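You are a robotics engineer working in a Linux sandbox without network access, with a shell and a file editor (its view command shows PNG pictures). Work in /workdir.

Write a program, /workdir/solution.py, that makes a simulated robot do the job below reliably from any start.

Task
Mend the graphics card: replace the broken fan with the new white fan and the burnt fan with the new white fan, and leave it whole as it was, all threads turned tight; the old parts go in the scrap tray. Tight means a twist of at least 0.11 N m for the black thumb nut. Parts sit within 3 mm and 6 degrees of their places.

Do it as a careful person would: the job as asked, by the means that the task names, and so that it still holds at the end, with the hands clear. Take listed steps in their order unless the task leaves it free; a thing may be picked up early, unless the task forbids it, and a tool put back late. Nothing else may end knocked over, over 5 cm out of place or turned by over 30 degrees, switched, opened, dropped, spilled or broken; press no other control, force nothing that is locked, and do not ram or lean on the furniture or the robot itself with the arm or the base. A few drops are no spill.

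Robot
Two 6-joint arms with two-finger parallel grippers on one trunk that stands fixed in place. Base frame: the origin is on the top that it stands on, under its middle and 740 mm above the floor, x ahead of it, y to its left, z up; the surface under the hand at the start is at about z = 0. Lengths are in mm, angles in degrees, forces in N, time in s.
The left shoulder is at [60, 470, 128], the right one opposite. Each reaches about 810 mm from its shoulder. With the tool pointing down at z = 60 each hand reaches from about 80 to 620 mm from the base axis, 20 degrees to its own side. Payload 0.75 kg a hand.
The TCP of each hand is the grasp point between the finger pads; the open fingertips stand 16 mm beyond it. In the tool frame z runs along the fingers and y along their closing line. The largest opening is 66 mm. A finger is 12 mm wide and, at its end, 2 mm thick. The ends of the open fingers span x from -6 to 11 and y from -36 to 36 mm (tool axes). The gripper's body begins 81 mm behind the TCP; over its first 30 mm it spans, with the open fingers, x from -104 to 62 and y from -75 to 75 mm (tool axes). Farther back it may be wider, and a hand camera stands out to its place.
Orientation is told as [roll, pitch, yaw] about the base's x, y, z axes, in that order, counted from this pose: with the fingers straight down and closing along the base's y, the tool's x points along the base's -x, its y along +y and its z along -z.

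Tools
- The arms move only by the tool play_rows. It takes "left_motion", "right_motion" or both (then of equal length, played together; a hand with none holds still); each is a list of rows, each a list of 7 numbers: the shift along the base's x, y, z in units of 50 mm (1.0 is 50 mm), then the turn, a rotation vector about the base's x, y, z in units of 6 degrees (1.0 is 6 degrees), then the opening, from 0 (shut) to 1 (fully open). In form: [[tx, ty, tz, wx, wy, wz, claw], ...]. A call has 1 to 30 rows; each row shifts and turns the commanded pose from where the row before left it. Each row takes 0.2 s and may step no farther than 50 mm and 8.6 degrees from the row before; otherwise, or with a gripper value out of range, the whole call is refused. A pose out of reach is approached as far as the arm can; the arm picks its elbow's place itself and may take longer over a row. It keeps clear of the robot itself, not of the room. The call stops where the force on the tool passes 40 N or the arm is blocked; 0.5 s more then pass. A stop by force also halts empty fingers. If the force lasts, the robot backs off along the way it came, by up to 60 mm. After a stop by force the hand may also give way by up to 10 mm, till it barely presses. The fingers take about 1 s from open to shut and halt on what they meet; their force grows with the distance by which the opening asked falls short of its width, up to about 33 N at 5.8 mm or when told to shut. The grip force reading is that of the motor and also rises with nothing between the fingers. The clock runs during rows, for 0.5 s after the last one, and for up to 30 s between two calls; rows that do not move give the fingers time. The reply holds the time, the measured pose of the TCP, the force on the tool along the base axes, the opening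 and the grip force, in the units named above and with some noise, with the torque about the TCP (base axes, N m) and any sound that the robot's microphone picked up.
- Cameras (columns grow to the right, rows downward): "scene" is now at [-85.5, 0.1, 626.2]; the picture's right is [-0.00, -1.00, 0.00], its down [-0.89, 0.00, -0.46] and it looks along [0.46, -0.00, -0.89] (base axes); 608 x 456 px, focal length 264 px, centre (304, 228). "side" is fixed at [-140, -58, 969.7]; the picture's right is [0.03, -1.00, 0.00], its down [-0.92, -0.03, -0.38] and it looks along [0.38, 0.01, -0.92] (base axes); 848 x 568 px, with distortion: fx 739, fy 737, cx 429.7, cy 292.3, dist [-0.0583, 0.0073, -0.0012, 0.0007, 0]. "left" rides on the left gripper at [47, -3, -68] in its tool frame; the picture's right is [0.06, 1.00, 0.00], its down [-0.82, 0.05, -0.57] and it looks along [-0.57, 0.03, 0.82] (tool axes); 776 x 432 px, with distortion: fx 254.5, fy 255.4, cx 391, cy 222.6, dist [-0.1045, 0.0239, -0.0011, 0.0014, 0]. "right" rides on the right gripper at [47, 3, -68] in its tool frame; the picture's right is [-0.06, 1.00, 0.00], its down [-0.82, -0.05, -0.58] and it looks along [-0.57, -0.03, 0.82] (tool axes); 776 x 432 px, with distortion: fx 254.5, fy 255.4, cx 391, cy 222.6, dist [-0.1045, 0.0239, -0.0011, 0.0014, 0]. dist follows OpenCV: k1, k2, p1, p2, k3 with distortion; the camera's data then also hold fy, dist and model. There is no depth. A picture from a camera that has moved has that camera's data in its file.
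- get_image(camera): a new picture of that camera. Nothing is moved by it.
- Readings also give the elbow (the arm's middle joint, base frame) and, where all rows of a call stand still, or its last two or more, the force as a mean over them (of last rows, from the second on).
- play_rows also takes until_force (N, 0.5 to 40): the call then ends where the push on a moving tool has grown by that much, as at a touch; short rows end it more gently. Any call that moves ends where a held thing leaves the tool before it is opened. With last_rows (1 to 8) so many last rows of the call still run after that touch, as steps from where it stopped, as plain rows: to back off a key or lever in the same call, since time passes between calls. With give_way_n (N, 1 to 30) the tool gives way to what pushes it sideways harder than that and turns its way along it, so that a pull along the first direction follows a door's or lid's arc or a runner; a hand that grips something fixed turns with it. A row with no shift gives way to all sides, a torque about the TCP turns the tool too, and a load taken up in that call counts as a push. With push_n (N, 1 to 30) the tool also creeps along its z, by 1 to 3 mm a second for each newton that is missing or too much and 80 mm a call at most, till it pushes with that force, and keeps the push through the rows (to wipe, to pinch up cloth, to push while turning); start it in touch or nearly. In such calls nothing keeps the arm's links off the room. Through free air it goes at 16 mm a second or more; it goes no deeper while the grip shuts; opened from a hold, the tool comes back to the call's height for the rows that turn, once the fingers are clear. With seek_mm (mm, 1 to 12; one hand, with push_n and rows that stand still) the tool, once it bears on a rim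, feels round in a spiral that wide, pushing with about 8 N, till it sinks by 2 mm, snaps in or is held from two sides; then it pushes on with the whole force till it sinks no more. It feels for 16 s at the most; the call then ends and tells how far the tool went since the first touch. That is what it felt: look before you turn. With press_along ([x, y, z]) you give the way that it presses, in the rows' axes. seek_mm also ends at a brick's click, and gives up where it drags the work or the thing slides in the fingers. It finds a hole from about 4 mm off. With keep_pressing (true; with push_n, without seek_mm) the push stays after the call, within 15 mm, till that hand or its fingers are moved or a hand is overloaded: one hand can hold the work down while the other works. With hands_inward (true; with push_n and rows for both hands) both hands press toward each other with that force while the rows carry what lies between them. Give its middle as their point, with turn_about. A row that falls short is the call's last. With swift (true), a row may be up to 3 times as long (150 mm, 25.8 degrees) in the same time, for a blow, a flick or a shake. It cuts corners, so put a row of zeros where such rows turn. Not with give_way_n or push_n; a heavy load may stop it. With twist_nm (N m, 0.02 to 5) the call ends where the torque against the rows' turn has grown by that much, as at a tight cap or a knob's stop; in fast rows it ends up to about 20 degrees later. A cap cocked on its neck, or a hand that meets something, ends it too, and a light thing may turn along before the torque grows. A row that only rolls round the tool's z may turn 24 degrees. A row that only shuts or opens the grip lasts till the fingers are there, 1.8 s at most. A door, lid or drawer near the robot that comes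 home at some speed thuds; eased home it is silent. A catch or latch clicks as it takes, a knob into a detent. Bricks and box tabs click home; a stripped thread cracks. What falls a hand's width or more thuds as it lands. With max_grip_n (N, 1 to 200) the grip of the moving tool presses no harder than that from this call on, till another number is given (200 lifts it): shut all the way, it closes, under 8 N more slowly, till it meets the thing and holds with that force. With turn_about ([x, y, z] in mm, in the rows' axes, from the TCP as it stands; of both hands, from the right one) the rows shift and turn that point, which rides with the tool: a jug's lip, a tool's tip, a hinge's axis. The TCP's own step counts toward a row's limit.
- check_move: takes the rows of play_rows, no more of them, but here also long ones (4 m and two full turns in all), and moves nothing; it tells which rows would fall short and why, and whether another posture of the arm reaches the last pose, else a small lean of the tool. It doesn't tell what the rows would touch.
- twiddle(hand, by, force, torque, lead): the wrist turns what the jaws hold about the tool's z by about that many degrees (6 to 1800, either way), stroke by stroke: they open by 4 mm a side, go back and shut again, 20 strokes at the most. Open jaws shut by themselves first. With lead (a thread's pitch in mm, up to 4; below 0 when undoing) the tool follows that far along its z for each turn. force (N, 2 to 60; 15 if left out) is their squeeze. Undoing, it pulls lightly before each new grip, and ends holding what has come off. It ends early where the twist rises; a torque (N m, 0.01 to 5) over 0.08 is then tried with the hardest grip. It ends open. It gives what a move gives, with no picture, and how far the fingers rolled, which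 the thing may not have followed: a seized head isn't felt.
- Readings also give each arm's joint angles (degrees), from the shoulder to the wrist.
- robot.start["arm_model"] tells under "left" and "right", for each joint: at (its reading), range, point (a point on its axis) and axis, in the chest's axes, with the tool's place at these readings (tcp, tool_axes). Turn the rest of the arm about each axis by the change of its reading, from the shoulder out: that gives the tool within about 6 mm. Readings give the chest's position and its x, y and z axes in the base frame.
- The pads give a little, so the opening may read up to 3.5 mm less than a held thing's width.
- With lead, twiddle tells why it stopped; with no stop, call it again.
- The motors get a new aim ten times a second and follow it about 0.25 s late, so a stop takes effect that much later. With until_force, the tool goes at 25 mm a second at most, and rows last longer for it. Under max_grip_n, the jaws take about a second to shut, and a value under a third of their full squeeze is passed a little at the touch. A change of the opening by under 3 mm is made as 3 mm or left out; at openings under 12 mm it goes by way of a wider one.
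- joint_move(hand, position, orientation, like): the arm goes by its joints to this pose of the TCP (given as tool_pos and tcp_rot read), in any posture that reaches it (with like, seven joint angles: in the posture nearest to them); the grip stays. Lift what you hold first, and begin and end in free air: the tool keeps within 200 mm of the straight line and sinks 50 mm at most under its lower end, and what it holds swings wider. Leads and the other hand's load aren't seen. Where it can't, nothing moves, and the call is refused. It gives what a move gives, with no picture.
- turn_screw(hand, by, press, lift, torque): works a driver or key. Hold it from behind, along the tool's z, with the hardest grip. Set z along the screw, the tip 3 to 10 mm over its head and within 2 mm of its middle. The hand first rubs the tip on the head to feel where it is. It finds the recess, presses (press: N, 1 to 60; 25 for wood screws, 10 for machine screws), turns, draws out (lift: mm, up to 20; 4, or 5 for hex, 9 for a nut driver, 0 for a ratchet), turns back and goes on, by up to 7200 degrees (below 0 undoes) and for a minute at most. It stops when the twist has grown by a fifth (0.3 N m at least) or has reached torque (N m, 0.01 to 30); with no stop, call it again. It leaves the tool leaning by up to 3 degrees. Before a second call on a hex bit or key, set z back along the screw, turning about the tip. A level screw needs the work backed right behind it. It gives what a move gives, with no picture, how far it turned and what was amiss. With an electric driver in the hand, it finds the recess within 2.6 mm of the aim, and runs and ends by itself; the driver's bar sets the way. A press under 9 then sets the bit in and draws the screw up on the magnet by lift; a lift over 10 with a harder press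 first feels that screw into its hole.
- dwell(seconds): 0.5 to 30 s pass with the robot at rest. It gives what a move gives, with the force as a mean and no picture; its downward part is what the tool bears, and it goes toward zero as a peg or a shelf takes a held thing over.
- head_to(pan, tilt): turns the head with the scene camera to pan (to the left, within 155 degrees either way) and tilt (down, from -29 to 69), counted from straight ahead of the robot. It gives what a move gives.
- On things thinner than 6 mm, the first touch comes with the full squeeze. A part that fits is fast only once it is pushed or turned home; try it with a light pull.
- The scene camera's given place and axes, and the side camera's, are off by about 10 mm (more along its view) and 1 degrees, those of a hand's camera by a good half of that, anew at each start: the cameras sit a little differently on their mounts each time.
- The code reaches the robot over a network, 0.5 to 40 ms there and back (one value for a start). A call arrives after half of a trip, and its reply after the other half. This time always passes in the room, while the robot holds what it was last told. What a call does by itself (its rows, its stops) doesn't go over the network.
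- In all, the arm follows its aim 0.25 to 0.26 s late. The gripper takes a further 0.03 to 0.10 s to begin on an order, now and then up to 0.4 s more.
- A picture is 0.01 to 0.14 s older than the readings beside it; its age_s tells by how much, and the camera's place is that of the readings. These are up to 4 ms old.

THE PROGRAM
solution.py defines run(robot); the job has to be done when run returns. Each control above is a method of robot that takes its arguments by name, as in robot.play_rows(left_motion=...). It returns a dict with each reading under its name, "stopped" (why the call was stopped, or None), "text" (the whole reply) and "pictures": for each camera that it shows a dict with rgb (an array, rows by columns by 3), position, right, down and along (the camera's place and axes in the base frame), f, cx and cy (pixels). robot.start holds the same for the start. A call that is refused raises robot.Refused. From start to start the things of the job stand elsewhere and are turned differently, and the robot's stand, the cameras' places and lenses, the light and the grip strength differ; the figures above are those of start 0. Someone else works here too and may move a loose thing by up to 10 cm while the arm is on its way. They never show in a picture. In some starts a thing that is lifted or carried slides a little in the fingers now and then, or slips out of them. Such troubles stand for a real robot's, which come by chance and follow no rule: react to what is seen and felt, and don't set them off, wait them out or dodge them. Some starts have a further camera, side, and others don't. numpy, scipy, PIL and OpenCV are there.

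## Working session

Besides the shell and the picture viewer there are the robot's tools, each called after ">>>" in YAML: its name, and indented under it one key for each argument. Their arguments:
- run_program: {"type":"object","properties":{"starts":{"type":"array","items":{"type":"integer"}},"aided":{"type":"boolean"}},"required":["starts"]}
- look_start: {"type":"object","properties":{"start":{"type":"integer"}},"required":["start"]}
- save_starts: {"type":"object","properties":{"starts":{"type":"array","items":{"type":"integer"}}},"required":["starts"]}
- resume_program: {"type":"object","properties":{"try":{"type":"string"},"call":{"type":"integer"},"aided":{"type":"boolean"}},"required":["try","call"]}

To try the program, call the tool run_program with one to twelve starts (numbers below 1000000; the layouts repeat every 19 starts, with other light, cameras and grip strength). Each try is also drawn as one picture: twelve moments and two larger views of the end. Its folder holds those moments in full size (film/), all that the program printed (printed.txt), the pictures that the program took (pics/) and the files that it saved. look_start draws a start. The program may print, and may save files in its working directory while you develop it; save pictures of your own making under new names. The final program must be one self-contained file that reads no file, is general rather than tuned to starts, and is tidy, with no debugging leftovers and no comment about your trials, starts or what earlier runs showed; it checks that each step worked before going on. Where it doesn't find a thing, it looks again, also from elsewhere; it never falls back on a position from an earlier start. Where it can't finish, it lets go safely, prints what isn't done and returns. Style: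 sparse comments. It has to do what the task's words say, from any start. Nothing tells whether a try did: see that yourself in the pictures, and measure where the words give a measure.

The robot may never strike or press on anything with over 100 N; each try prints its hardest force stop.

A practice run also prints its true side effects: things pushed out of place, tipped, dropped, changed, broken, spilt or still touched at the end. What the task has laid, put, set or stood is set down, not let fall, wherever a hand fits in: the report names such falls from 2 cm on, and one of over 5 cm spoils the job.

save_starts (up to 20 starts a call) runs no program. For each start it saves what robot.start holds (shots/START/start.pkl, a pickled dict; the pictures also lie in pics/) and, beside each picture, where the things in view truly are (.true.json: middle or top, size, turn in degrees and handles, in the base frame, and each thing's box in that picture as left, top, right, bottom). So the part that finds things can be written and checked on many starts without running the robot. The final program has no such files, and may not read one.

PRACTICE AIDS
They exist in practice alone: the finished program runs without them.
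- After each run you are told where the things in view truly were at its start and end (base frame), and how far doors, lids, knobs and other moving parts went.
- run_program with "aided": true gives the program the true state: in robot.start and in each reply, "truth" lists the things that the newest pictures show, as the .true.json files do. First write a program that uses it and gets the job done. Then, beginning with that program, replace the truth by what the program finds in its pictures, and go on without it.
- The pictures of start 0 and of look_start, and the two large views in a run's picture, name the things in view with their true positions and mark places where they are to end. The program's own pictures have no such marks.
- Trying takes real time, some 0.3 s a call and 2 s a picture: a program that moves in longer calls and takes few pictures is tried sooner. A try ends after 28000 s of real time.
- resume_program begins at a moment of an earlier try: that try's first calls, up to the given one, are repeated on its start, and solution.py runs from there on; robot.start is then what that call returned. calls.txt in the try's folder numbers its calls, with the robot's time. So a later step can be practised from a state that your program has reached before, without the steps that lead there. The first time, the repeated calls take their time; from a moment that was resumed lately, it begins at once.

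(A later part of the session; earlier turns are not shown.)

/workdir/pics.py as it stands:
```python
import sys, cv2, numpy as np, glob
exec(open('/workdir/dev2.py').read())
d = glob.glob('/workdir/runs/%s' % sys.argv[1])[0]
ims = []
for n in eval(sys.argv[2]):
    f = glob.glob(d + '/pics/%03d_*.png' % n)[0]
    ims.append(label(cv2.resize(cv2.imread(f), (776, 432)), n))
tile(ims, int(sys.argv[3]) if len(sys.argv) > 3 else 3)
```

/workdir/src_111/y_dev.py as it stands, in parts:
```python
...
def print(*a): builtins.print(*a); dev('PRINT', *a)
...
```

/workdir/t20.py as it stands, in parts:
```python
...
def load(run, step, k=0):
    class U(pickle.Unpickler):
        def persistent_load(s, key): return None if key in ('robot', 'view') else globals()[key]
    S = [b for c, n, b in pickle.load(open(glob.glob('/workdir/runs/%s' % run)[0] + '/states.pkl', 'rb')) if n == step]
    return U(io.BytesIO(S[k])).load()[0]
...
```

```bash
cd /workdir && sed -n 1,284p solution.py
```

```text
"""Mends the graphics card: nuts and shroud off, two fans swapped, shroud and nuts on again.

Lengths are in mm and angles in degrees. A thing's frame lies in the middle of its underside.
"""
import contextlib
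import functools
import itertools

import cv2
import numpy as np
from scipy import linalg, ndimage
from scipy.spatial.transform import Rotation

DOWN = np.diag([-1., 1., -1.])
JOINTS = [0, 1, 3, 4, 5, 6]
WRIST = np.arange(6) > 2
USUAL = np.array([0, 0, 0, 90, 0, 90, 0.])
TIP = 15.
HAND = 200.
REACH = 582.
TRAVEL_Z = 115.
MEETING = (200, 0, 250)
BENCH = np.mgrid[-120:420:4., -560:560:4.]
RED = np.float32([1, -.5, -.5])
SEATS = (-58, 0, 58)
STUDS = (-99, 99)
SEAT_Z, SHROUD_Z, NUT_Z, THREAD_Z, STUD_TOP = 48., 54., 63., 68.4, 73.


class Trouble(Exception):
    """A step did not work out."""


# ---------------------------------------------------------------- geometry

def rot(vector):
    return Rotation.from_rotvec(np.radians(vector)).as_matrix()


def pose(R, p):
    T = np.eye(4)
    T[:3, :3], T[:3, 3] = R, p
    return T


def inv(T):
    return pose(T[:3, :3].T, -T[:3, :3].T @ T[:3, 3])


def apply(T, points):
    return np.asarray(points, float) @ T[:3, :3].T + T[:3, 3]


def twist(x):
    return pose(rot(x[3:]), x[:3])


def flat(x, y, z=0., yaw=0.):
    return twist([x, y, z, 0, 0, yaw])


def up(T, by):
    return flat(0, 0, by) @ T


def down(p, yaw=0., pitch=0.):
    return pose(rot([0, 0, yaw]) @ rot([0, pitch, 0]) @ DOWN, p)


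def diff(A, B=np.eye(4)):
    turn = Rotation.from_matrix(A[:3, :3] @ B[:3, :3].T).as_rotvec()
    return np.r_[A[:3, 3] - B[:3, 3], np.degrees(turn)]


def heading(T):
    return np.degrees(np.arctan2(-T[0, 1], T[1, 1]))


def slant(T):
    return np.degrees(np.arccos(min(1., abs(T[2, 2]))))


def level(T):
    return flat(*T[:3, 3], heading(T))


def apart(A, B):
    return np.hypot(*(A - B)[:2, 3])


def wrap(angle, period=360.):
    return (angle + period / 2) % period - period / 2


def spiral(k, gap):
    return flat(*rot([0, 0, 137 * k])[0] * gap * np.sqrt(k))


def box(x, y, half_x, half_y):
    """Signed distance from a rectangle."""
    return np.maximum(abs(x) - half_x, abs(y) - half_y)


# ---------------------------------------------------------------- pictures

def sample(image, uv, border=cv2.BORDER_REPLICATE):
    uv = np.clip(uv, -1e4, 1e4).astype(np.float32)
    return cv2.remap(image, uv[..., 0], uv[..., 1], cv2.INTER_LINEAR, borderMode=border)


def ramp(x, low, high):
    return np.clip((x - low) / (high - low), 0, 1)


def redness(rgb):
    r, g, b = np.moveaxis(rgb, -1, 0)
    return ramp((r - g - 1.5 * abs(g - b)) / (r + g + b + 30), .02, .12)


def blueness(rgb):
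    return (rgb[..., 2] - rgb[..., 0]) / (rgb.sum(-1) + 30)


def brightness(rgb):
    return np.log(rgb.max(-1) + 15)


def dotness(rgb, step):
    """Small bright spots with dark all round: the screws in a fan's corners."""
    light = cv2.GaussianBlur(np.log(rgb.mean(-1) + 15), (0, 0), .5 / step)
    a = np.arange(-np.ceil(4 / step), np.ceil(4 / step) + 1) * step
    circle = abs(np.hypot(*np.meshgrid(a, a)) - 3.3) < step / 2
    return ramp(light - cv2.dilate(light, circle.astype(np.uint8)), 0, .25)


class View:
    def __init__(self, picture):
        self.rgb = np.asarray(picture['rgb'], np.float32)
        self.f = np.array([picture['f'], picture.get('fy', picture['f'])], float)
        self.c = np.array([picture['cx'], picture['cy']], float)
        self.dist = np.array(picture.get('dist', np.zeros(5)), float)
        axes = np.array([picture['right'], picture['down'], picture['along']]).T
        self.T = pose(Rotation.from_matrix(axes).as_matrix(), picture['position'])
        self.free = np.ones(self.rgb.shape[:2], np.float32)

    def blackness(self):
        """High where it is dark and colourless; thin highlights are taken out."""
        return -cv2.morphologyEx(self.rgb.max(2) + np.ptp(self.rgb, axis=2), cv2.MORPH_OPEN, np.ones((5, 5), np.uint8))

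    def project(self, P):
        z = np.maximum(P[..., 2], 1e-3)
        x, y = P[..., 0] / z, P[..., 1] / z
        k1, k2, p1, p2, k3 = self.dist
        r2 = np.minimum(x * x + y * y, 9)
        d = 1 + r2 * (k1 + r2 * (k2 + r2 * k3))
        return self.c + self.f * np.stack([x * d + 2 * p1 * x * y + p2 * (r2 + 2 * x * x),
                                           y * d + p1 * (r2 + 2 * y * y) + 2 * p2 * x * y], -1)

    def read(self, X, x, y, z):
        """Colours at points of the frame X, and whether they are in sight."""
        P = apply(X, np.stack(np.broadcast_arrays(x, y, z), -1))
        uv = self.project(P)
        return sample(self.rgb, uv), (sample(self.free, uv, cv2.BORDER_CONSTANT) > .99) & (P[..., 2] > 10)

    def hide(self, outline):
        mask = np.zeros(self.free.shape, np.uint8)
        cv2.fillPoly(mask, [np.round(np.clip(outline, -3000, 3000)).astype(np.int32)], 1)
        self.free[cv2.dilate(mask, np.ones((7, 7), np.uint8)) > 0] = 0

    def normals(self, X, E):
        P = apply(X, E[:, :3])
        uv = self.project(P)
        along = self.project(P + .2 * E[:, 3:6] @ X[:3, :3].T) - uv
        along /= np.linalg.norm(along, axis=1)[:, None] + 1e-9
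        across = along[:, ::-1] * [1, -1]
        outward = self.project(P + .2 * E[:, 6:9] @ X[:3, :3].T) - uv
        return uv, across * np.where((across * outward).sum(1) < 0, -1, 1)[:, None], along


# Edge points are rows of place, direction and outward normal.

def line(a, b, normal, step=3.):
    a, b = np.array(a, float), np.array(b, float)
    length = np.linalg.norm(b - a)
    n = max(1, round(length / step))
    places = a + (np.arange(n)[:, None] + .5) / n * (b - a)
    return np.hstack([places, np.tile((b - a) / length, (n, 1)), np.tile(normal, (n, 1))])


def ring(centre, radius, sign=1, n=36):
    a = np.arange(n) * 2 * np.pi / n
    out = np.c_[np.cos(a), np.sin(a), 0 * a]
    return np.hstack([centre + radius * out, np.cross([0, 0, 1], out), sign * out])


def moved(T, E):
    return np.hstack([apply(T, E[:, :3]), E[:, 3:6] @ T[:3, :3].T, E[:, 6:] @ T[:3, :3].T])


def facing(X, E):
    return ((inv(X)[:3, 3] - E[:, :3]) * E[:, 6:]).sum(1)


def silhouette(X, half_x, half_y, top, corner):
    """Outline of a box: its top edges, and its bottom edges on the sides that face the camera."""
    x, y = half_x - corner, half_y - corner
    E = np.vstack([line([-x, s * half_y, top], [x, s * half_y, top], [0, s, 0]) for s in (-1, 1)]
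                  + [line([s * half_x, -y, top], [s * half_x, y, top], [s, 0, 0]) for s in (-1, 1)])
    E[facing(X, E) > 0, 2] = 0
    return E


def steepest(channel, uv, across, along, reach):
    """Offset and slope of the steepest fall of the channel along each normal."""
    d = np.arange(-reach - 1.5, reach + 1.51, .5)
    profile = sum(sample(channel, uv[:, None] + d[:, None] * across[:, None] + k * along[:, None]) for k in (-1, 0, 1))
    slope = -ndimage.gaussian_filter1d(profile, 1.5, axis=1, order=1, mode='nearest') * 2 / 3
    score = slope * np.exp(-.5 * (d / (reach + 1)) ** 2)
    score[:, 1:-1] *= (slope[:, 1:-1] >= slope[:, 2:]) & (slope[:, 1:-1] >= slope[:, :-2])
    k, i = np.arange(len(uv)), score[:, 2:-2].argmax(1) + 2
    a, b, c = slope[k, i - 1], slope[k, i], slope[k, i + 1]
    return d[i] + .25 * np.clip((a - c) / np.minimum(a - 2 * b + c, -1e-6), -1, 1), b * (score[k, i] > 0)


def fit(view, place, edges, P, reaches, x):
    """Fits the model's pose in the camera, place(x), to the picture from x on; the prior is 0 with covariance P.

    Returns x, its covariance, the number of edge points found and their share of those in sight.
    """
    prior = np.linalg.inv(P)
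    for reach in reaches:
        X = place(x)
        parts, in_sight = [], 0
        for channel, E in edges(view, X):
            uv, across, along = view.normals(X, E)
            seen = view.read(X, *E[None, :, :3].transpose(2, 0, 1))[1][0]
            d, slope = steepest(channel, uv, across, along, reach)
            parts.append(np.hstack([E[:, :3], uv + across * d[:, None], across])[seen & (slope > 2.5)])
            in_sight += seen.sum()
        points, found, across = np.hsplit(np.vstack(parts), [3, 5])
        if len(points) < 8:
            return x, P, 0, 0.

        def residual(x):
            return ((view.project(apply(place(x), points)) - found) * across).sum(1)

        r = residual(x)
        J = np.array([(residual(x + d) - r) * 100 for d in np.eye(len(x)) * .01]).T
        dx = np.zeros(len(x))
        for scale in np.geomspace(max(reach / 2, .6), max(reach / 8, .5), 6):
            w = (1 + ((r + J @ dx) / scale) ** 2) ** -1.5 / max(.8, reach / 3) ** 2
            H = J.T @ (w[:, None] * J) + prior
            dx = -np.linalg.solve(H, J.T @ (w * r) + prior @ x)
        x = x + dx
    good = int((abs(residual(x)) < 1).sum())
    return x, np.linalg.inv(H), good, good / in_sight


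def match(view, X, pattern, span, turns, step, in_sight=.25):
    """Slides and turns a pattern in the frame X; returns its best places as (score, pose in that frame)."""
    top, radius, evidence, template = pattern
    k, n = int(np.ceil(radius / step)), int(span / step)
    grid = np.arange(-n - k, n + k + 1) * step
    rgb, seen = view.read(X, grid[:, None], grid, top)
    seen = seen.astype(np.float32)
    shown = evidence(rgb, step).astype(np.float32) * seen
    x, y = np.meshgrid(grid[n:-n], grid[n:-n], indexing='ij')
    scores = []
    for turn in np.radians(turns):
        weights = template(x * np.cos(turn) + y * np.sin(turn), y * np.cos(turn) - x * np.sin(turn))
        score = 0
        for sign in (1, -1):
            mask = (weights * sign > 0).astype(np.float32)
            if mask.any():
                total, share = (cv2.matchTemplate(m, mask / mask.sum(), cv2.TM_CCORR) for m in (shown, seen))
                score = score + np.where(share > in_sight, sign * total / np.maximum(share, .25), -9) - .15 * (1 - share)
        scores.append(score)
    best, turn = np.max(scores, 0), np.asarray(turns)[np.argmax(scores, 0)]
    peaks = np.argwhere((best == ndimage.maximum_filter(best, k | 1)) & (best > 0))
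    found = [(best[i, j], flat((i - n) * step, (j - n) * step, 0, turn[i, j])) for i, j in peaks]
    return sorted(found, key=lambda item: -item[0])
```

```bash
cd /workdir && sed -n 531,1018p solution.py
```

```text
# ---------------------------------------------------------------- the arms

def finger_edges(width):
    E = np.vstack([line([8.54, 2.16, 14], [15.74, 18, -22], [1, 0, .5], 1.6),
                   line([6.5, .04, 15.12], [.5, -.06, 14.9], [0, -.2, 1], .75),
                   line([-2.23, .15, 13], [-23.28, 6.02, -45], [-1, 0, 0], 2)])
    E[:, 1] += width / 2
    return np.vstack([E, E * np.tile([1, -1, 1], 3)])


def camera_mount(view, given, width):
    """The hand camera's true pose in the tool's frame, from the fingers in its picture."""
    E, light = finger_edges(width), view.rgb.max(2)
    soft = cv2.GaussianBlur(np.clip(light, 40, 100), (0, 0), 2)
    across = view.normals(inv(given), E)[1]
    shifts = np.array(list(itertools.product(range(-12, 13), range(-12, 13), range(-20, 21, 2))))
    uv = view.project(apply(inv(given), E[:, :3]) - shifts[:, None])
    best = shifts[(sample(soft, uv + 3 * across) - sample(soft, uv - 3 * across)).mean(1).argmax()]
    x, _, _, share = fit(view, lambda x: inv(given @ twist(x)), lambda *_: [(-light, E)],
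                         np.diag([6, 6, 10, .75, .75, .75]) ** 2, (6, 3, 2, 2), np.r_[best, 0, 0, 0])
    return given @ twist(x), share


def about_pads(x):
    return flat(0, 0, 10) @ twist(x) @ flat(0, 0, -10)


def polyline(points):
    return np.vstack([np.linspace(a, b, 8) for a, b in zip(points, points[1:])])


def off_trunk(T, gap):
    """The shift that takes a pose beside the trunk to that distance from it."""
    return flat(*T[:2, 3] * max(0, gap / np.hypot(*T[:2, 3]) - 1) * (T[0, 3] < 100))


def round_trunk(A, B):
    """Corners that keep the way between two poses off the trunk."""
    gaps = np.hypot(*np.linspace(A[:2, 3], B[:2, 3]).T)
    if gaps.min() > min(170, gaps[0], gaps[-1]) - 5:
        return []
    x = np.clip(max(A[0, 3], B[0, 3]), 140, 170)
    return [flat(x - P[0, 3], 0) @ P for P in (A, B) if P[0, 3] < x - 10]


class Chain:
    """An arm's kinematics."""

    def __init__(self, start, hand):
        model, chest = start['arm_model'][hand], np.array(start['chest position'])
        self.zero = np.array(model['at'])[JOINTS]
        self.points = np.array(model['point'])[JOINTS] + chest
        self.axes = np.array(model['axis'])[JOINTS]
        self.axes /= np.linalg.norm(self.axes, axis=1)[:, None]
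        self.tool = pose(Rotation.from_matrix(np.array(model['tool_axes']).T).as_matrix(), model['tcp'] + chest)

    def links(self, q):
        turns = [pose(R, p - R @ p) for p, R in zip(self.points, rot(self.axes * (q - self.zero)[:, None]))]
        return np.array(list(itertools.accumulate(turns, np.matmul)))

    def fk(self, q):
        return self.links(q)[-1] @ self.tool

    def jacobian(self, q, ahead=0.):
        links = self.links(q)
        axes = np.einsum('nij,nj->ni', links[:, :3, :3], self.axes)
        points = np.einsum('nij,nj->ni', links[:, :3, :3], self.points) + links[:, :3, 3]
        point = apply(links[-1] @ self.tool, [0, 0, ahead])
        return np.vstack([np.radians(np.cross(axes, point - points)).T, axes.T])

    def ik(self, T, q):
        for _ in range(60):
            step = np.linalg.solve(self.jacobian(q), diff(T, self.fk(q)))
            q = q + step / max(1, abs(step).max() / 12)
            if abs(step).max() < 1e-3:
                return q
        raise Trouble('a pose is out of reach')


class Arm:
    """Moves one arm in true poses.

    The joints' offsets from their readings are estimated from the pictures, together with the pose of the
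    thing looked at. Their sag and friction are learned as the arm moves, and the aim leads them by that much.
    """
    FRICTION = np.array([.36, .68, .35, .06, .06, .4])
    SCATTER = np.array([.1, .12, .18, .08, .08, .15])

    def __init__(self, robot, hand):
        self.robot, self.hand = robot, hand
        self.chain = Chain(robot.start, hand)
        self.shoulder = self.chain.points[1]
        self.rest = down([300, np.sign(self.shoulder[1]) * 440, 240])
        self.read(robot.start)
        self.command, self.aim, self.opening = self.reading, self.q, 1.
        self.drag = np.c_[np.zeros(6), self.FRICTION]
        self.drag_P = np.array([np.diag(s) ** 2 for s in zip([.15, .4, .3, .1, .1, .15], [.1, .2, .1, 0, 0, .12])])
        self.offsets, self.card_offsets, self.q_seen = np.zeros(6), np.zeros(6), self.q
        self.P = np.diag([1, 1.5, 1.5, 2.5, 2.5, 3] + [0] * 6) ** 2
        self.subject = self.held = self.hold = self.view = None
        self.in_step, self.busy = False, False
        self.given_mount = self.mount = inv(self.reading) @ View(robot.start['pictures'][hand]).T
        self.clockwise = -np.sign(self.chain.jacobian(self.q)[5, 5])

    def read(self, reply):
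        self.position, self.angles = reply[self.hand + '_tool_pos'], reply[self.hand + '_tcp_rot']
        self.joints = reply[self.hand + '_joint angles']
        self.reading = pose(Rotation.from_euler('xyz', self.angles, degrees=True).as_matrix() @ DOWN, self.position)
        self.q = np.array(self.joints)[JOINTS]
        if self.q[2] > 25:
            self.q = self.chain.ik(self.reading, self.q)
        self.width = reply[self.hand + '_grip_width']
        self.torque = -np.dot(reply[self.hand + '_moment'], self.reading[:3, 2])
        self.borne = reply[self.hand + '_ft_force'][2]

    def at(self):
        return self.chain.fk(self.q + self.offsets)

    # Reach

    def stretch(self, T):
        return np.linalg.norm(apply(T, [0, 0, -HAND]) - self.shoulder)

    def outward(self, T):
        way = (T[:3, 3] - self.shoulder) * [1, 1, 0]
        return way / np.linalg.norm(way)

    def bearing(self, T):
        return np.degrees(np.arctan2(*self.outward(T)[1::-1]))

    def handy_yaw(self, T, period):
        """Of the frame's like turns, the one that twists the wrist least."""
        twisted = heading(T) - self.bearing(T)
        return wrap(twisted, period) - twisted

    def cramp(self, T):
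        """How much too near the gripper's body comes to the arm's own foot or to the trunk, or the forearm to the trunk."""
        x, y, _ = apply(inv(T), [[*self.shoulder[:2], T[2, 3] + 95], [0, 0, T[2, 3] + 95]]).T
        forearm = np.hypot(*np.linspace(self.shoulder, apply(T, [0, 0, -HAND]))[:, :2].T).min()
        return max(0, 95 - forearm, *[100, 40] - np.hypot(np.maximum(abs(x + 21) - 83, 0), np.maximum(abs(y) - 75, 0)))

    def strain(self, T):
        """The cramp, and how much too far the elbow is folded or the wrist straightened or twisted."""
        if self.stretch(T) > REACH:
            return 3 * self.cramp(T)
        q = self.chain.ik(T, USUAL[JOINTS])
        return 3 * self.cramp(T) + 8 * max(0, q[2] - 150, 30 - q[4], abs(wrap(q[5])) + abs(self.offsets[5]) - 167)

    def relief(self, T):
        """The shift that brings a viewpoint in from far out, or away from the trunk."""
        return off_trunk(T, 150) if self.cramp(T) > 20 else flat(*-.5 * max(0, self.stretch(T) - REACH) * self.outward(T))

    def within_reach(self, T):
        axis = np.cross(self.outward(T), [0, 0, 1])
        leaned = (pose(rot(axis * angle) @ T[:3, :3], T[:3, 3]) for angle in range(60))
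        return next((L for L in leaned if self.stretch(L) <= REACH + 4), T)

    # Commands

    def sync(self):
        """Makes the commanded pose known again, as it is not at first, after a stop or after falling short."""
        self.command, self.aim, self.in_step = self.reading, self.q, False
        with contextlib.suppress(self.robot.Refused):
            self.read(self.robot.joint_move(hand=self.hand, position=self.position, orientation=self.angles, like=self.joints))
            self.in_step = True
        self.drag_P[:, 0, 0] += .15 ** 2

    def unwind(self):
        """Goes home by the joints, into the usual posture: rows lead out of neither a flipped wrist nor a straight elbow."""
        place = up(self.rest, 60)[:3, 3].tolist()
        self.read(self.robot.joint_move(hand=self.hand, position=place, orientation=[0, 0, 0], like=USUAL.tolist()))
        self.sync()

    def play(self, aims, opening=None):
        self.opening = self.opening if opening is None else opening
        rows, start, here = [], self.q, self.at()
        for aim in aims:
            step = diff(self.chain.fk(aim), self.command)
            most = 8.2 if (aim - self.aim)[:5].any() else 23.6
            n = int(max(np.linalg.norm(step[:3]) / 48, np.linalg.norm(step[3:]) / most)) + 1
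            rows += [(step / n / [50, 50, 50, 6, 6, 6]).tolist() + [float(self.opening)]] * n
            self.command, self.aim = self.chain.fk(aim), aim
        stopped = None
        while rows and not stopped:
            reply = self.robot.play_rows(**{self.hand + '_motion': rows[:30]})
            self.read(reply)
            rows, stopped = rows[30:], reply['stopped']
        self.drag_P[:, 0, 0] += (.006 * abs(self.q - start)[:5].max()) ** 2
        if stopped:
            self.command, self.aim, self.in_step = self.reading, self.q, False
        if self.held and self.width < self.held.width - 5:
            lost, self.held = self.held, None
            lost.lose((self.at() if stopped else here) @ self.hold)
            self.subject = None
            raise Trouble(f'the {lost.name} slipped out of the fingers')
        if stopped:
            raise Trouble(stopped)

    def lead(self, q, way=0):
        lever = self.chain.jacobian(q)[2]
        sag, loaded = lever * [0, .11, .14, 0, 0, 0], (lever + 7.8) * [0, -.068, 0, 0, 0, 0]
        return sag + self.drag[:, 0] + way * (self.drag[:, 1] + loaded)

    def learn(self, way, freed=False):
        miss = self.aim - self.q - self.lead(self.q, way)
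        if not self.in_step or abs(miss).max() > 2:
            return
        for j in np.flatnonzero((abs(way) > .99) | WRIST & freed):
            h, P = np.array([1, way[j]]), self.drag_P[j]
            P[0, 0] += (.3 * self.SCATTER[j]) ** 2
            gain = P @ h / (h @ P @ h + self.SCATTER[j] ** 2)
            self.drag[j] += gain * miss[j]
            P -= np.outer(gain, h @ P)

    def grip(self, opening):
        self.play([self.aim], opening)

    def relax(self):
        self.play([self.q + self.lead(self.q)])

    def roll(self, by):
        self.play(np.linspace(self.aim, self.aim + [0, 0, 0, 0, 0, by * self.clockwise], int(abs(by) / 23.5) + 2)[1:])

    def roll_to(self, angle):
        self.roll(angle - self.aim[5] * self.clockwise)

    def move(self, *goals, step=35., opening=None):
        """Straight lines through free air; the last joint takes its own way so that it stays in range."""
        q, aims, arm = self.q + self.offsets, [], np.array([1, 1, 1, 1, 1, 0])
        for goal in goals:
            end = self.chain.ik(goal, q)
            end[5] = np.clip(wrap(end[5]), -172, 172)
            start, spin = self.chain.fk(q * arm), np.array([q[5], end[5]])
            d = diff(self.chain.fk(end * arm), start)
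            turn = d[3:] + [0, 0, self.clockwise * (spin[0] - spin[1])]
            n = int(max(np.linalg.norm(d[:3]) / step, np.linalg.norm(turn) / 7.5)) + 1
            for s in np.arange(1, n + 1) / n:
                p = self.chain.ik(pose(rot(d[3:] * s) @ start[:3, :3], start[:3, 3] + d[:3] * s), q * arm)
                p[5] += spin @ [1 - s, s]
                way, q = np.clip((p - q) / .05, -1, 1), p
                aims.append(q - self.offsets + self.lead(q - self.offsets, way))
        self.play(aims + aims[-1:], opening)
        short = abs(self.aim - self.q)[:5]
        if self.in_step and (short <= [2, 3, 3, 1, 1]).all():
            return self.learn(way)
        self.sync()
        if short.max() > 20:
            raise Trouble('the arm falls far short of its aim')

    def swing(self, T, opening=None):
        """For turning the hand from down to level and back, where the forearm rolls a long way."""
        here = self.at()
        d = diff(T, here)
        self.move(*[pose(rot(d[3:] * s) @ here[:3, :3], here[:3, 3] + d[:3] * s) for s in np.arange(1, 15) / 14], opening=opening)

    def beside_middle(self):
        side = np.sign(self.shoulder[1])
        return down([MEETING[0], side * 200, MEETING[2]], -90 * side)

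    def travel(self, T, opening=None):
        if slant(self.at()) > 55:
            self.move(self.at() @ flat(0, 0, -35), step=12)
            self.swing(self.beside_middle())
        here, goals = self.at(), [T]
        if apart(here, T) > 25 or np.linalg.norm(diff(here, T)[3:]) > 20:
            start, end = (up(P, max(0, TRAVEL_Z - P[2, 3])) for P in (here, T))
            out, back = (off_trunk(P, 170) @ P for P in (start, end))
            corners = here, start, out, *round_trunk(out, back), back, end, T
            goals = [B for A, B in itertools.pairwise(corners) if not np.allclose(A, B)]
        self.move(*map(self.within_reach, goals), opening=opening)

    # Fine moves

    def nudge(self, dq, rows=2, shake=False):
        """A small step of the joints; a shake of the last one frees the wrist, which then needs no lead."""
        sticky = ~(WRIST & shake)
        way = np.sign(dq) * (abs(dq) > [.01, .01, .01, .02, .02, .15]) * sticky
        half = self.drag[:, 1] / 2
        resting = np.clip(self.aim - self.q - self.lead(self.q), -half, half) * (way == 0) * sticky
        aims = self.q + self.lead(self.q + dq, way) + resting + np.outer(np.linspace(0, 1, rows) if rows > 2 else (1, 1), dq)
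        aims[0, 5] += 1.5 * shake
        self.play(aims)
        return way

    def settle(self, T, side=.6, height=1., tilt=1., yaw=.5):
        """Brings the fingertips to the pose, leaving as many of the sticky joints alone as it can."""
        weights, tips, drag = np.array([20, 20, 1 / height, 1 / tilt, 1 / tilt, 10]), flat(0, 0, TIP), self.drag.copy()
        for attempt in range(12):
            miss, J = diff(T @ tips, self.at() @ tips), self.chain.jacobian(self.q + self.offsets, TIP)
            if attempt and miss[2] < -1.5 and self.borne > 20:
                self.drag = drag
                raise Trouble('something is in the way of the hand')
            for large in ([], [1], [0], [2], [0, 1], [1, 2], [0, 2], [0, 1, 2]):
                used, dq = large + [3, 4, 5], np.zeros(6)
                dq[used] = np.linalg.lstsq(weights[:, None] * J[:, used], weights * miss, rcond=None)[0]
                left = miss - J @ dq
                if max(abs(left[2]) / height, np.hypot(*left[3:5]) / tilt) < 1 + (attempt / 7) ** 2 and np.hypot(*left[:2]) < .1:
                    break
            if not large and np.hypot(*miss[:2]) < side and abs(miss[5]) < yaw:
                break
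            if abs(dq).max() > 4:
                self.move(T, step=15)
            else:
                self.learn(self.nudge(dq, shake=True), freed=True)
        miss = diff(T @ tips, self.at() @ tips)
        if np.linalg.norm(miss[:3]) > 4 or abs(miss[5]) > yaw + 3:
            raise Trouble('the hand does not get to its place')

    def plumb(self, q):
        """Joint step that lowers the fingertips straight by 1 mm, with the shoulder and the wrist alone."""
        dq, used = np.zeros(6), [1, 3, 4, 5]
        dq[used] = np.linalg.solve(self.chain.jacobian(q, TIP)[np.ix_([0, 1, 2, 5], used)], [0, 0, -1, 0])
        return dq

    def above(self, T, by):
        """The pose from which sinking by that much leads to T."""
        q = self.chain.ik(T, self.q)
        return self.chain.fk(q - by * self.plumb(q - by / 2 * self.plumb(q)))

    def sink(self, by):
        """Returns the share of the way that the hand went."""
        q, before = self.q + self.offsets, apply(self.at(), [0, 0, TIP])[2]
        self.nudge(by * self.plumb(q + by / 2 * self.plumb(q)), 2 + int(abs(by) / 3))
        return (before - apply(self.at(), [0, 0, TIP])[2]) / by

    def give(self):
        """The way down that one degree of the shoulder makes: a measure for light pushes."""
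        return 1 / abs(self.plumb(self.q)[1])

    def touch_down(self, limit, share=.65):
        floor = self.at()[2, 3] - limit
        while self.sink(self.give()) > share:
            if self.at()[2, 3] < floor:
                raise Trouble('nothing bears the part')

    def steer(self, T, shake=0.):
        """The shoulder's aim creeps down, to a light push at most, while the wrist keeps the fingertips over T.

        Returns whether something bears the hand.
        """
        J, tips = self.chain.jacobian(self.q + self.offsets, TIP), flat(0, 0, TIP)
        miss, way = diff(T @ tips, self.at() @ tips)[[0, 1, 5]], np.zeros(6)
        way[1] = -np.sign(J[2, 1])

        def push():
            return (self.aim - self.q - self.lead(self.q, way))[1] * way[1]

        aim = self.aim + way * (np.clip(push() + .25, 0, .9) - push())
        dq = np.r_[0, 0, 0, .7 * np.linalg.solve(J[[0, 1, 5], 3:], miss)]
        sticky = np.sign(dq) * (abs(dq) > [0, 0, 0, .04, .04, .2]) * (not shake)
        aim = np.where(WRIST & ((sticky != 0) | bool(shake)), self.q + dq + self.lead(self.q, sticky), aim)
        self.play(aim + np.outer([shake, -shake, 0] if shake else [0, 0], np.arange(6) == 5))
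        return push() > .65

    def lift(self, by):
        goal = self.at()[2, 3] + by
        for _ in range(5):
            if self.at()[2, 3] < goal - 3:
                self.sink(self.at()[2, 3] - goal)
        return self.at()[2, 3] > goal - by / 2

    # Holding

    def grasp(self, thing, grip):
        """Shuts the fingers on a thing; grip is the pose meant for the tool in the thing's frame."""
        self.grip(0)
        self.subject = None
        if abs(self.width + 1.5 - thing.width) > 2.5:
            raise Trouble(f'the fingers did not close on the {thing.name}')
        self.held, self.hold = thing, twist(diff(inv(self.at()) @ thing.T @ grip) * [1, 0, 1, 0, 1, 0]) @ inv(grip)
        thing.seated, thing.handled, thing.failed_grips = False, True, []

    def release(self, room):
        self.relax()
        thing, self.held, self.subject = self.held, None, None
        thing.T = self.at() @ self.hold
        self.grip(min(1, (thing.width + room) / 66))

    def carried(self):
        return self.at() @ self.hold

    # Seeing

    def snap(self):
        picture = self.robot.get_image(camera=self.hand)['pictures'][self.hand]
        return View(picture)

    def picture(self, with_load=False):
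        view, to_camera = self.snap(), inv(self.mount)
        rim = polyline(np.array([[-30, 8, -62], [-1.5, 0, 15], [8.4, 0, 15.2], [8.4, 1.8, 15.2], [18.5, 24, -36],
                                 [22, 45, -45], [20, 70, -60]]) + [0, self.width / 2, 0])
        for side in (1, -1):
            uv = view.project(apply(to_camera, rim * [1, side, 1]))
            far = uv[-1, 0] + side * 600
            view.hide(np.vstack([uv, [far, uv[-1, 1]], [far, 900], [uv[0, 0], 900]]))
        if self.held and not with_load:
            loop = polyline(np.array([[1, 1, 0], [1, -1, 0], [-1, -1, 0], [-1, 1, 0], [1, 1, 0]]))
            for z in (0, .5, 1):
                view.hide(view.project(apply(to_camera @ self.hold, (loop + [0, 0, z]) * self.held.size)))
        return view

    def calibrate(self):
        self.mount, share = camera_mount(self.snap(), self.given_mount, self.width)
        return share > .6

    def seen(self, T):
        return inv(self.at() @ self.mount) @ T

    def refine(self, thing, T, start):
        """Fits the thing and the joints' offsets to the picture; returns merit, pose, offsets and covariance."""
        way = abs(self.q - self.q_seen)[:5].max()
        drift = np.r_[np.array([.06, .06, .06, .15, .15]) + .01 * way, .05 + .001 * way, .1, .1, 0, 0, 0, .02]
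        x, P = np.r_[np.zeros(6), diff(inv(thing.T) @ T)], self.P + np.diag(drift ** 2)
        propped = thing.fallen and (slant(T) > 1 or T[2, 3] > 1)
        tracked = thing is self.subject and np.hypot(*x[6:8]) < 8 and abs(x[11]) < 5
        if tracked:
            T = thing.T
        else:
            T, spread = (T, thing.fallen_spread) if propped else (level(T), thing.spread)
            x, P = np.zeros(12), linalg.block_diag(P[:6, :6], np.diag(spread) ** 2)
            if not thing.fallen:
                x[8] = (T - thing.T)[2, 3]
                T = up(T, -x[8])
        x[6:8] += start

        def place(x):
            return inv(self.chain.fk(self.q + self.offsets + x[:6]) @ self.mount) @ T @ twist(x[6:])

        x, P, count, share = fit(self.view, place, thing.edges, P, thing.reaches, x)
        doubt = np.trace(np.linalg.inv(np.linalg.inv(P)[6:, 6:])[:2, :2]) ** .5
        lenient = .15 * (tracked or thing.fallen and thing is self.subject)
        sound = count >= thing.least * (1 - .3 * tracked) and share > thing.least_share - lenient and doubt < 2.5
        merit = count * share ** 3 * sound * thing.trust(self.view, place(x)) * (1 - .1 * propped)
        return merit, T @ twist(x[6:]), self.offsets + x[:6], P

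    def locate(self, thing, places, span, limit, allowed):
        attitudes, least = (thing.attitudes, .65) if len(places) > 1 else ([np.eye(4)], .45)
        found = [(score, T @ D) for T in places for score, D in
                 match(self.view, self.seen(T), thing.near, span, thing.turns(limit), thing.step, thing.in_sight)]
        found = sorted((item for item in found if item[0] > least and allowed(item[1])), key=lambda item: -item[0])
        if not found and thing is self.subject and not thing.fallen:
            found = [(0, places[0])]
        fits = [self.refine(thing, T @ attitude, start)
                for _, T in found[:2 + min(len(places), 12)] for start in thing.starts for attitude in attitudes]
        fits = [result for result in fits if result[0] and allowed(result[1])]
        return [(*result, thing.overturned) for result in fits]

    def look(self, thing, span=40, allowed=lambda T: True, may_lie=None):
        """Finds a thing near its last known place, lying anyhow if it fell; corrects its pose and the joints' offsets."""
        self.view, faces, limit = self.picture(), [thing.overturned], thing.turn_limit
        rounds = [[thing.T], [up(thing.T, z) for z in thing.heights]]
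        if thing.fallen and thing is not self.subject:
            rounds, span, limit = thing.landings(), span + 30, 90
            faces = sorted(may_lie or thing.faces, key=lambda face: face == thing.overturned)
        for places in filter(None, rounds):
            fits = []
            for thing.overturned in faces:
                fits += self.locate(thing, places, span, limit, allowed)
            if fits:
                _, thing.T, self.offsets, self.P, thing.overturned = max(fits, key=lambda result: result[0])
                self.subject, self.q_seen = thing, self.q
                return True
        return False

    def height_above(self, thing):
        """The tool's height in a thing's frame, by the camera alone."""
        X, P = self.seen(thing.T), np.diag([3, 3, 6, 1, 1, 1]) ** 2
        x = fit(self.picture(), lambda x: X @ twist(x), thing.edges, P, thing.reaches, np.zeros(6))[0]
        return inv(self.mount @ X @ twist(x))[2, 3]

    def inspect(self):
        """Measures how the held thing sits in the fingers, where it may have slid or swung."""
        thing, view = self.held, self.picture(with_load=True)

        def fit_from(hold, start):
            x, _, count, share = fit(view, lambda x: inv(self.mount) @ about_pads(x) @ hold, thing.edges_held,
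                                     np.diag(thing.play) ** 2, thing.reaches_held, np.array(start, float))
            sound = count >= thing.least_held and share > thing.share_held
            return (count * share - np.linalg.norm(x)) * sound, about_pads(x) @ hold

        for swings in ([0], [-12, 12, -24, 24, -36, 36]):
            fits = [fit_from(about_pads([0, 0, 0, 0, swing, 0]) @ self.hold, [dx, 0, dz, 0, 0, 0])
                    for swing in swings for dx in (0, -3, 3) for dz in (0, 4)]
            merit, hold = max(fits, key=lambda result: result[0])
            if merit > 0:
                self.hold = hold
                return
```

```bash
cd /workdir && ls runs/112_start248/pics | grep png | sed -n 55,80p | tr '\n' ' '; awk '$2>425 && $2<560 && /image/' runs/112_start248/calls.txt | tr '\n' ';'; python3 pics.py 112_start248 "[376,379,381,383,385,387,389,399,414,419,420,422]" 3; ls -t v | head -2
```

```text
376_right.png 379_scene.png 381_left.png 383_left.png 385_left.png 387_left.png 389_left.png 399_left.png 414_left.png 419_left.png 420_left.png 422_left.png 424_left.png 427_left.png 429_left.png 431_left.png 433_left.png 441_left.png 457_left.png 462_left.png 464_left.png 470_left.png 472_left.png 474_left.png 476_left.png 478_left.png 322 425.7 s get_image;325 428.6 s get_image;334 439.1 s get_image;337 443.8 s get_image;339 447.3 s get_image;341 448.8 s get_image;343 451.7 s get_image;345 453.4 s get_image;347 457.3 s get_image;356 470.1 s get_image;371 483.2 s get_image;376 488.6 s get_image;377 489.0 s get_image;379 491.1 s get_image;381 492.6 s get_image;383 495.0 s get_image;385 496.5 s get_image;387 497.6 s get_image;389 498.6 s get_image;397 509.4 s get_image;412 522.3 s get_image;417 528.9 s get_image;419 530.5 s get_image;425 539.9 s get_image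;427 541.2 s get_image;429 544.0 s get_image;431 545.8 s get_image;433 547.1 s get_image;a.png
b.png
```

View /workdir/v/a.png

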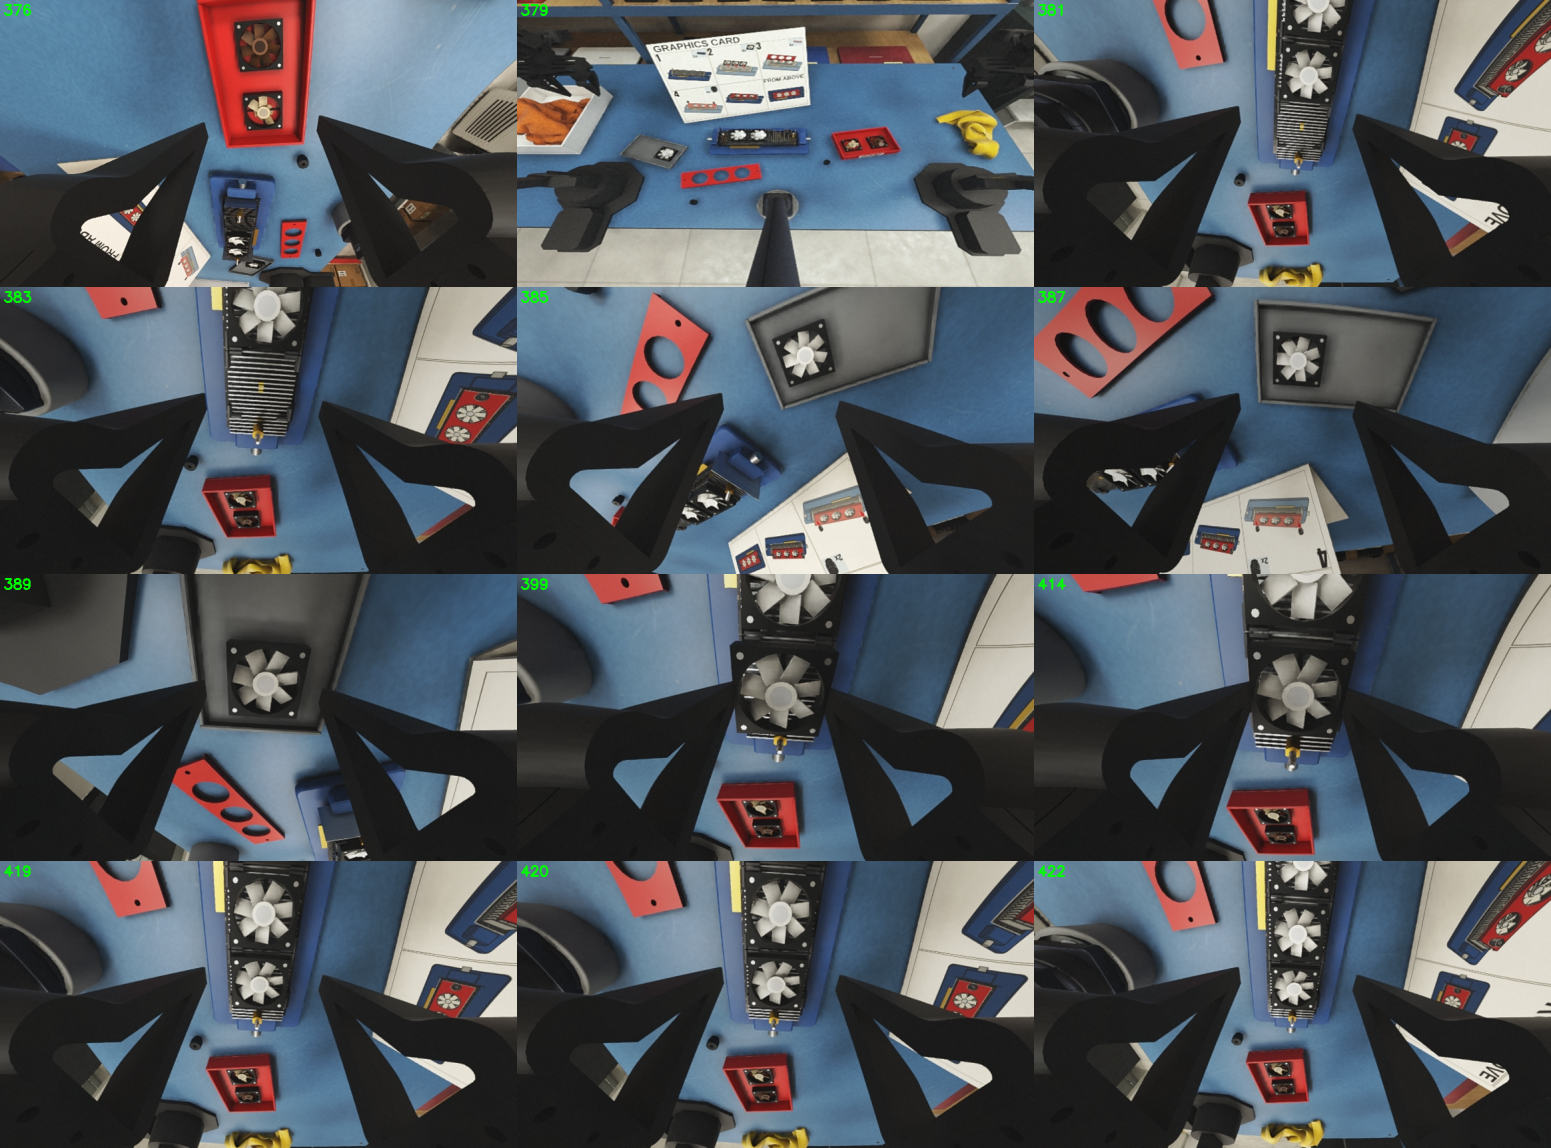

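```bash
cd /workdir && python3 pics.py 112_start248 "[424,427,429,431,433,441,457,462,464]" 3; python3 - <<'E'
import json
for n in [420,422,424,427,429,431,433,441,457,462,464]:
    d=json.load(open(f'/workdir/runs/112_start248/pics/{n}_left.json')); print(n,[round(x) for x in d['position']])
E
```

```text
420 [259, 72, 197]
422 [256, 93, 224]
424 [256, 93, 189]
427 [107, 191, 188]
429 [104, 199, 118]
431 [89, 181, 115]
433 [90, 166, 113]
441 [255, 101, 172]
457 [257, 99, 144]
462 [22, 251, 189]
464 [26, 262, 126]
```

View /workdir/v/a.png

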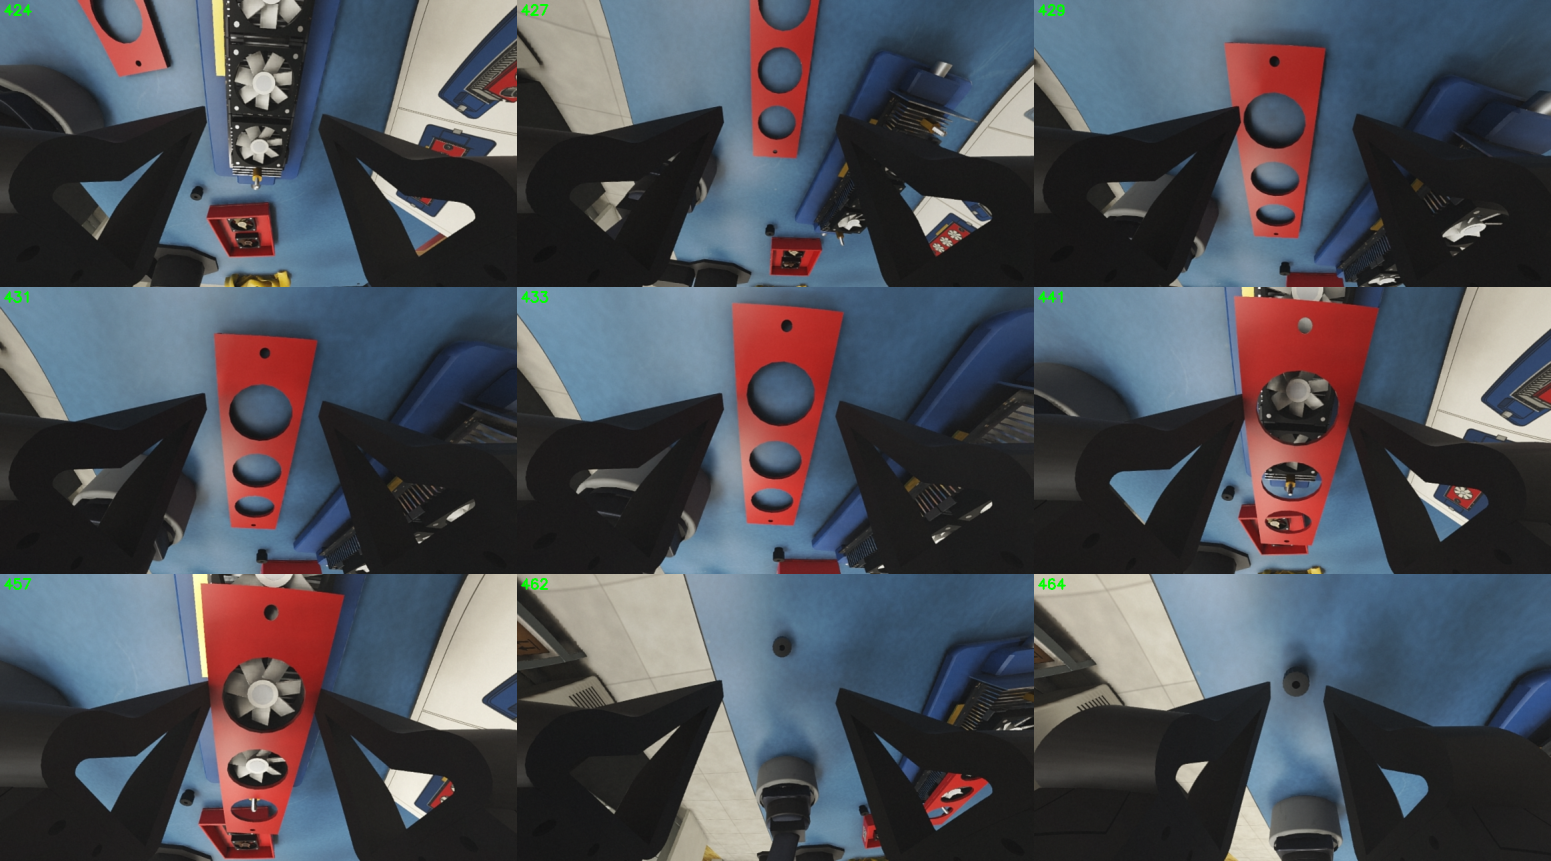

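```bash
cd /workdir && ls runs/111_start242/pics | grep png | tail -95 | tr '\n' ' ' | sed 's/.png//g'; echo; awk '$2>215 && $2<420' runs/111_start242/calls.txt | tr '\n' ';' | sed 's/ s / /g; s/play_rows/p/g; s/get_image/IMG/g'; grep -n "#dev" src/*.py | cut -c1-170
```

```text
000_left 000_right 000_scene 000_side 003_left 007_right 009_scene 011_right 014_right 016_right 018_right 022_left 024_left 027_left 029_left 031_left 035_scene 037_left 040_left 108_left 123_left 126_left 130_left 141_right 144_right 146_right 213_right 222_right 225_right 228_right 238_right 240_right 256_right 259_right 262_scene 264_right 267_right 270_right 273_right 276_right 279_right 283_right 286_right 289_scene 291_right 294_right 296_right 298_right 301_right 303_right 307_right 309_right 312_side 314_right 316_right 319_right 321_right 323_right 327_right 329_right 332_scene 334_right 336_right 339_right 341_right 344_right 346_right 350_right 352_right 355_scene 357_right 359_right 362_right 364_right 367_right 370_right 372_right 376_scene 378_right 380_right 382_right 385_right 387_right 389_right 393_right 395_right 397_side 399_right 401_right 404_right 406_right 408_right 411_right 
160 215.2 p;161 216.1 p;162 219.3 p;163 220.4 p;164 223.5 p;165 224.3 p;166 225.2 p;167 228.3 p;168 229.2 p;169 230.1 p;170 231.3 p;171 232.2 p;172 235.3 p;173 236.0 p;174 237.0 p;175 240.2 p;176 241.1 p;177 242.2 p;178 243.2 p;179 246.3 p;180 246.3 IMG;181 247.6 p;182 248.3 p;183 249.1 p;184 250.0 p;185 253.1 p;186 254.2 p;187 255.2 p;188 258.3 p;189 258.3 IMG;190 259.5 p;191 259.5 IMG;192 261.5 p;193 266.0 p;194 266.1 IMG;195 267.6 p;196 268.8 p;197 269.9 p;198 271.0 p;199 271.7 p;200 272.6 p;201 274.8 p;202 278.5 p;203 278.6 IMG;204 279.8 p;205 279.9 IMG;206 280.9 p;207 281.8 p;208 282.7 p;209 284.4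 p;210 285.4 p;211 286.3 p;212 287.2 p;213 289.1 p;214 291.2 p;215 293.2 p;216 294.1 p;217 295.0 p;218 295.8 joint_move;219 296.7 p;220 296.7 IMG;221 328.2 p;222 328.2 IMG;223 331.6 p;224 332.9 head_to;225 332.9 IMG;226 337.1 p;227 337.1 IMG;228 368.4 p;229 368.4 IMG;230 400.0 p;231 400.0 IMG;src/d_arm.py:115:        self.r = reply  #dev
src/d_arm.py:189:            dev_reply(self, reply)  #dev
src/d_arm.py:248:        dev('   FELL SHORT', self.aim - self.q)  #dev
src/d_arm.py:307:                q0 = self.q  #dev
src/d_arm.py:309:                if VERBOSE: dev('      nudge', miss, dq, self.q - q0 - dq)  #dev
src/d_arm.py:310:        dev('   settle', attempt, -diff(T @ tips, self.at() @ tips))  #dev
src/d_arm.py:359:        if VERBOSE: dev('      steer', miss, round(push(), 2), self.r[self.hand + '_ft_force'])  #dev
src/d_arm.py:393:        dev_picture(self, picture)  #dev
src/d_arm.py:412:        dev('   mount', self.hand, diff(inv(self.given_mount) @ self.mount), share)  #dev
src/d_arm.py:440:        FITS.append((count, round(float(share), 2), round(float(doubt), 1)))  #dev
src/d_arm.py:456:        dev_look(self, thing, found, fits)  #dev
src/d_arm.py:489:            FITS.append((count * share - np.linalg.norm(x), count, round(share, 2), x))  #dev
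src/d_arm.py:497:            dev('   inspect', thing.name, swings, *max(FITS, key=lambda f: f[0])[1:]); FITS.clear()  #dev
src/e_job.py:48:        dev_picture(None, picture)  #dev
src/e_job.py:65:        dev('   candidates', thing.name, [(round(float(s), 2), (centre @ D)[:2, 3].round().tolist()) for s, D in found[:5]])  #dev
src/e_job.py:157:        dev('   hubs', list(hubs.values()), broken.home[0, 3], burnt.home[0, 3])  #dev
src/e_job.py:188:        dev('   spot', part.name, arm.hand, round(margin), spot[:2, 3], round(heading(spot)))  #dev
src/e_job.py:256:        dev('   plan', round(best[0]), best[1].hand, 'yaw', round(heading(best[2])), 'pitch', round(slant(best[2])), best[2][:2, 3].round())  #dev
src/e_job.py:315:        dev('   draw', way, diff(inv(place) @ hook))  #dev
src/e_job.py:371:        dev('   tipping', len(options), [(round(c), round(sum(map(arm.strain, tools(T)[::2]))), T[:2, 3].tolist(), round(heading(T))) for c, T in options
src/e_job.py:458:        dev('   put', part.name, diff(arm.carried(), T))  #dev
src/e_job.py:473:        dev('PRINT regrip', round(turn))  #dev
src/e_job.py:478:        dev('   over', miss)  #dev
src/e_job.py:502:            self.height_over(arm, aim)  #dev
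src/e_job.py:505:            dev('PRINT on the rim')  #dev
src/e_job.py:526:        dev('   follow', round(miss, 2))  #dev
src/e_job.py:548:            dev('   pull', round(share, 2), round(arm.give(), 1), round(arm.borne))  #dev
src/e_job.py:551:        dev('   pulled', round(arm.at()[2, 3] - low, 2), round(arm.height_above(self.card) - gap, 2))  #dev
src/e_job.py:571:                dev('   off after', nut.turned)  #dev
src/e_job.py:592:            self.height_over(arm, start)  #dev
src/e_job.py:619:                if extra > .07: dev('   twist', nut.turned, round(extra, 2), round(np.median(twists), 2))  #dev
src/e_job.py:658:        dev('   in tray', round(x, 1), round(y, 1))  #dev
src/e_job.py:709:        dev('   fan miss', seen, miss)  #dev
src/e_job.py:750:                dev('STEP', step.__name__, *[getattr(a, 'name', a) for a in args if not isinstance(a, Arm)], 't', max(a.r['time_s'] for a in self.arms)) 
src/e_job.py:751:                dev_state(self, step.__name__, args)  #dev
src/e_job.py:784:        steps = dev_skip(self, steps)  #dev
```

```bash
cd /workdir && python3 pics.py 111_start242 "[238,240,256,259,262,264,267,291,294]" 3
```

```text
(no output)
```

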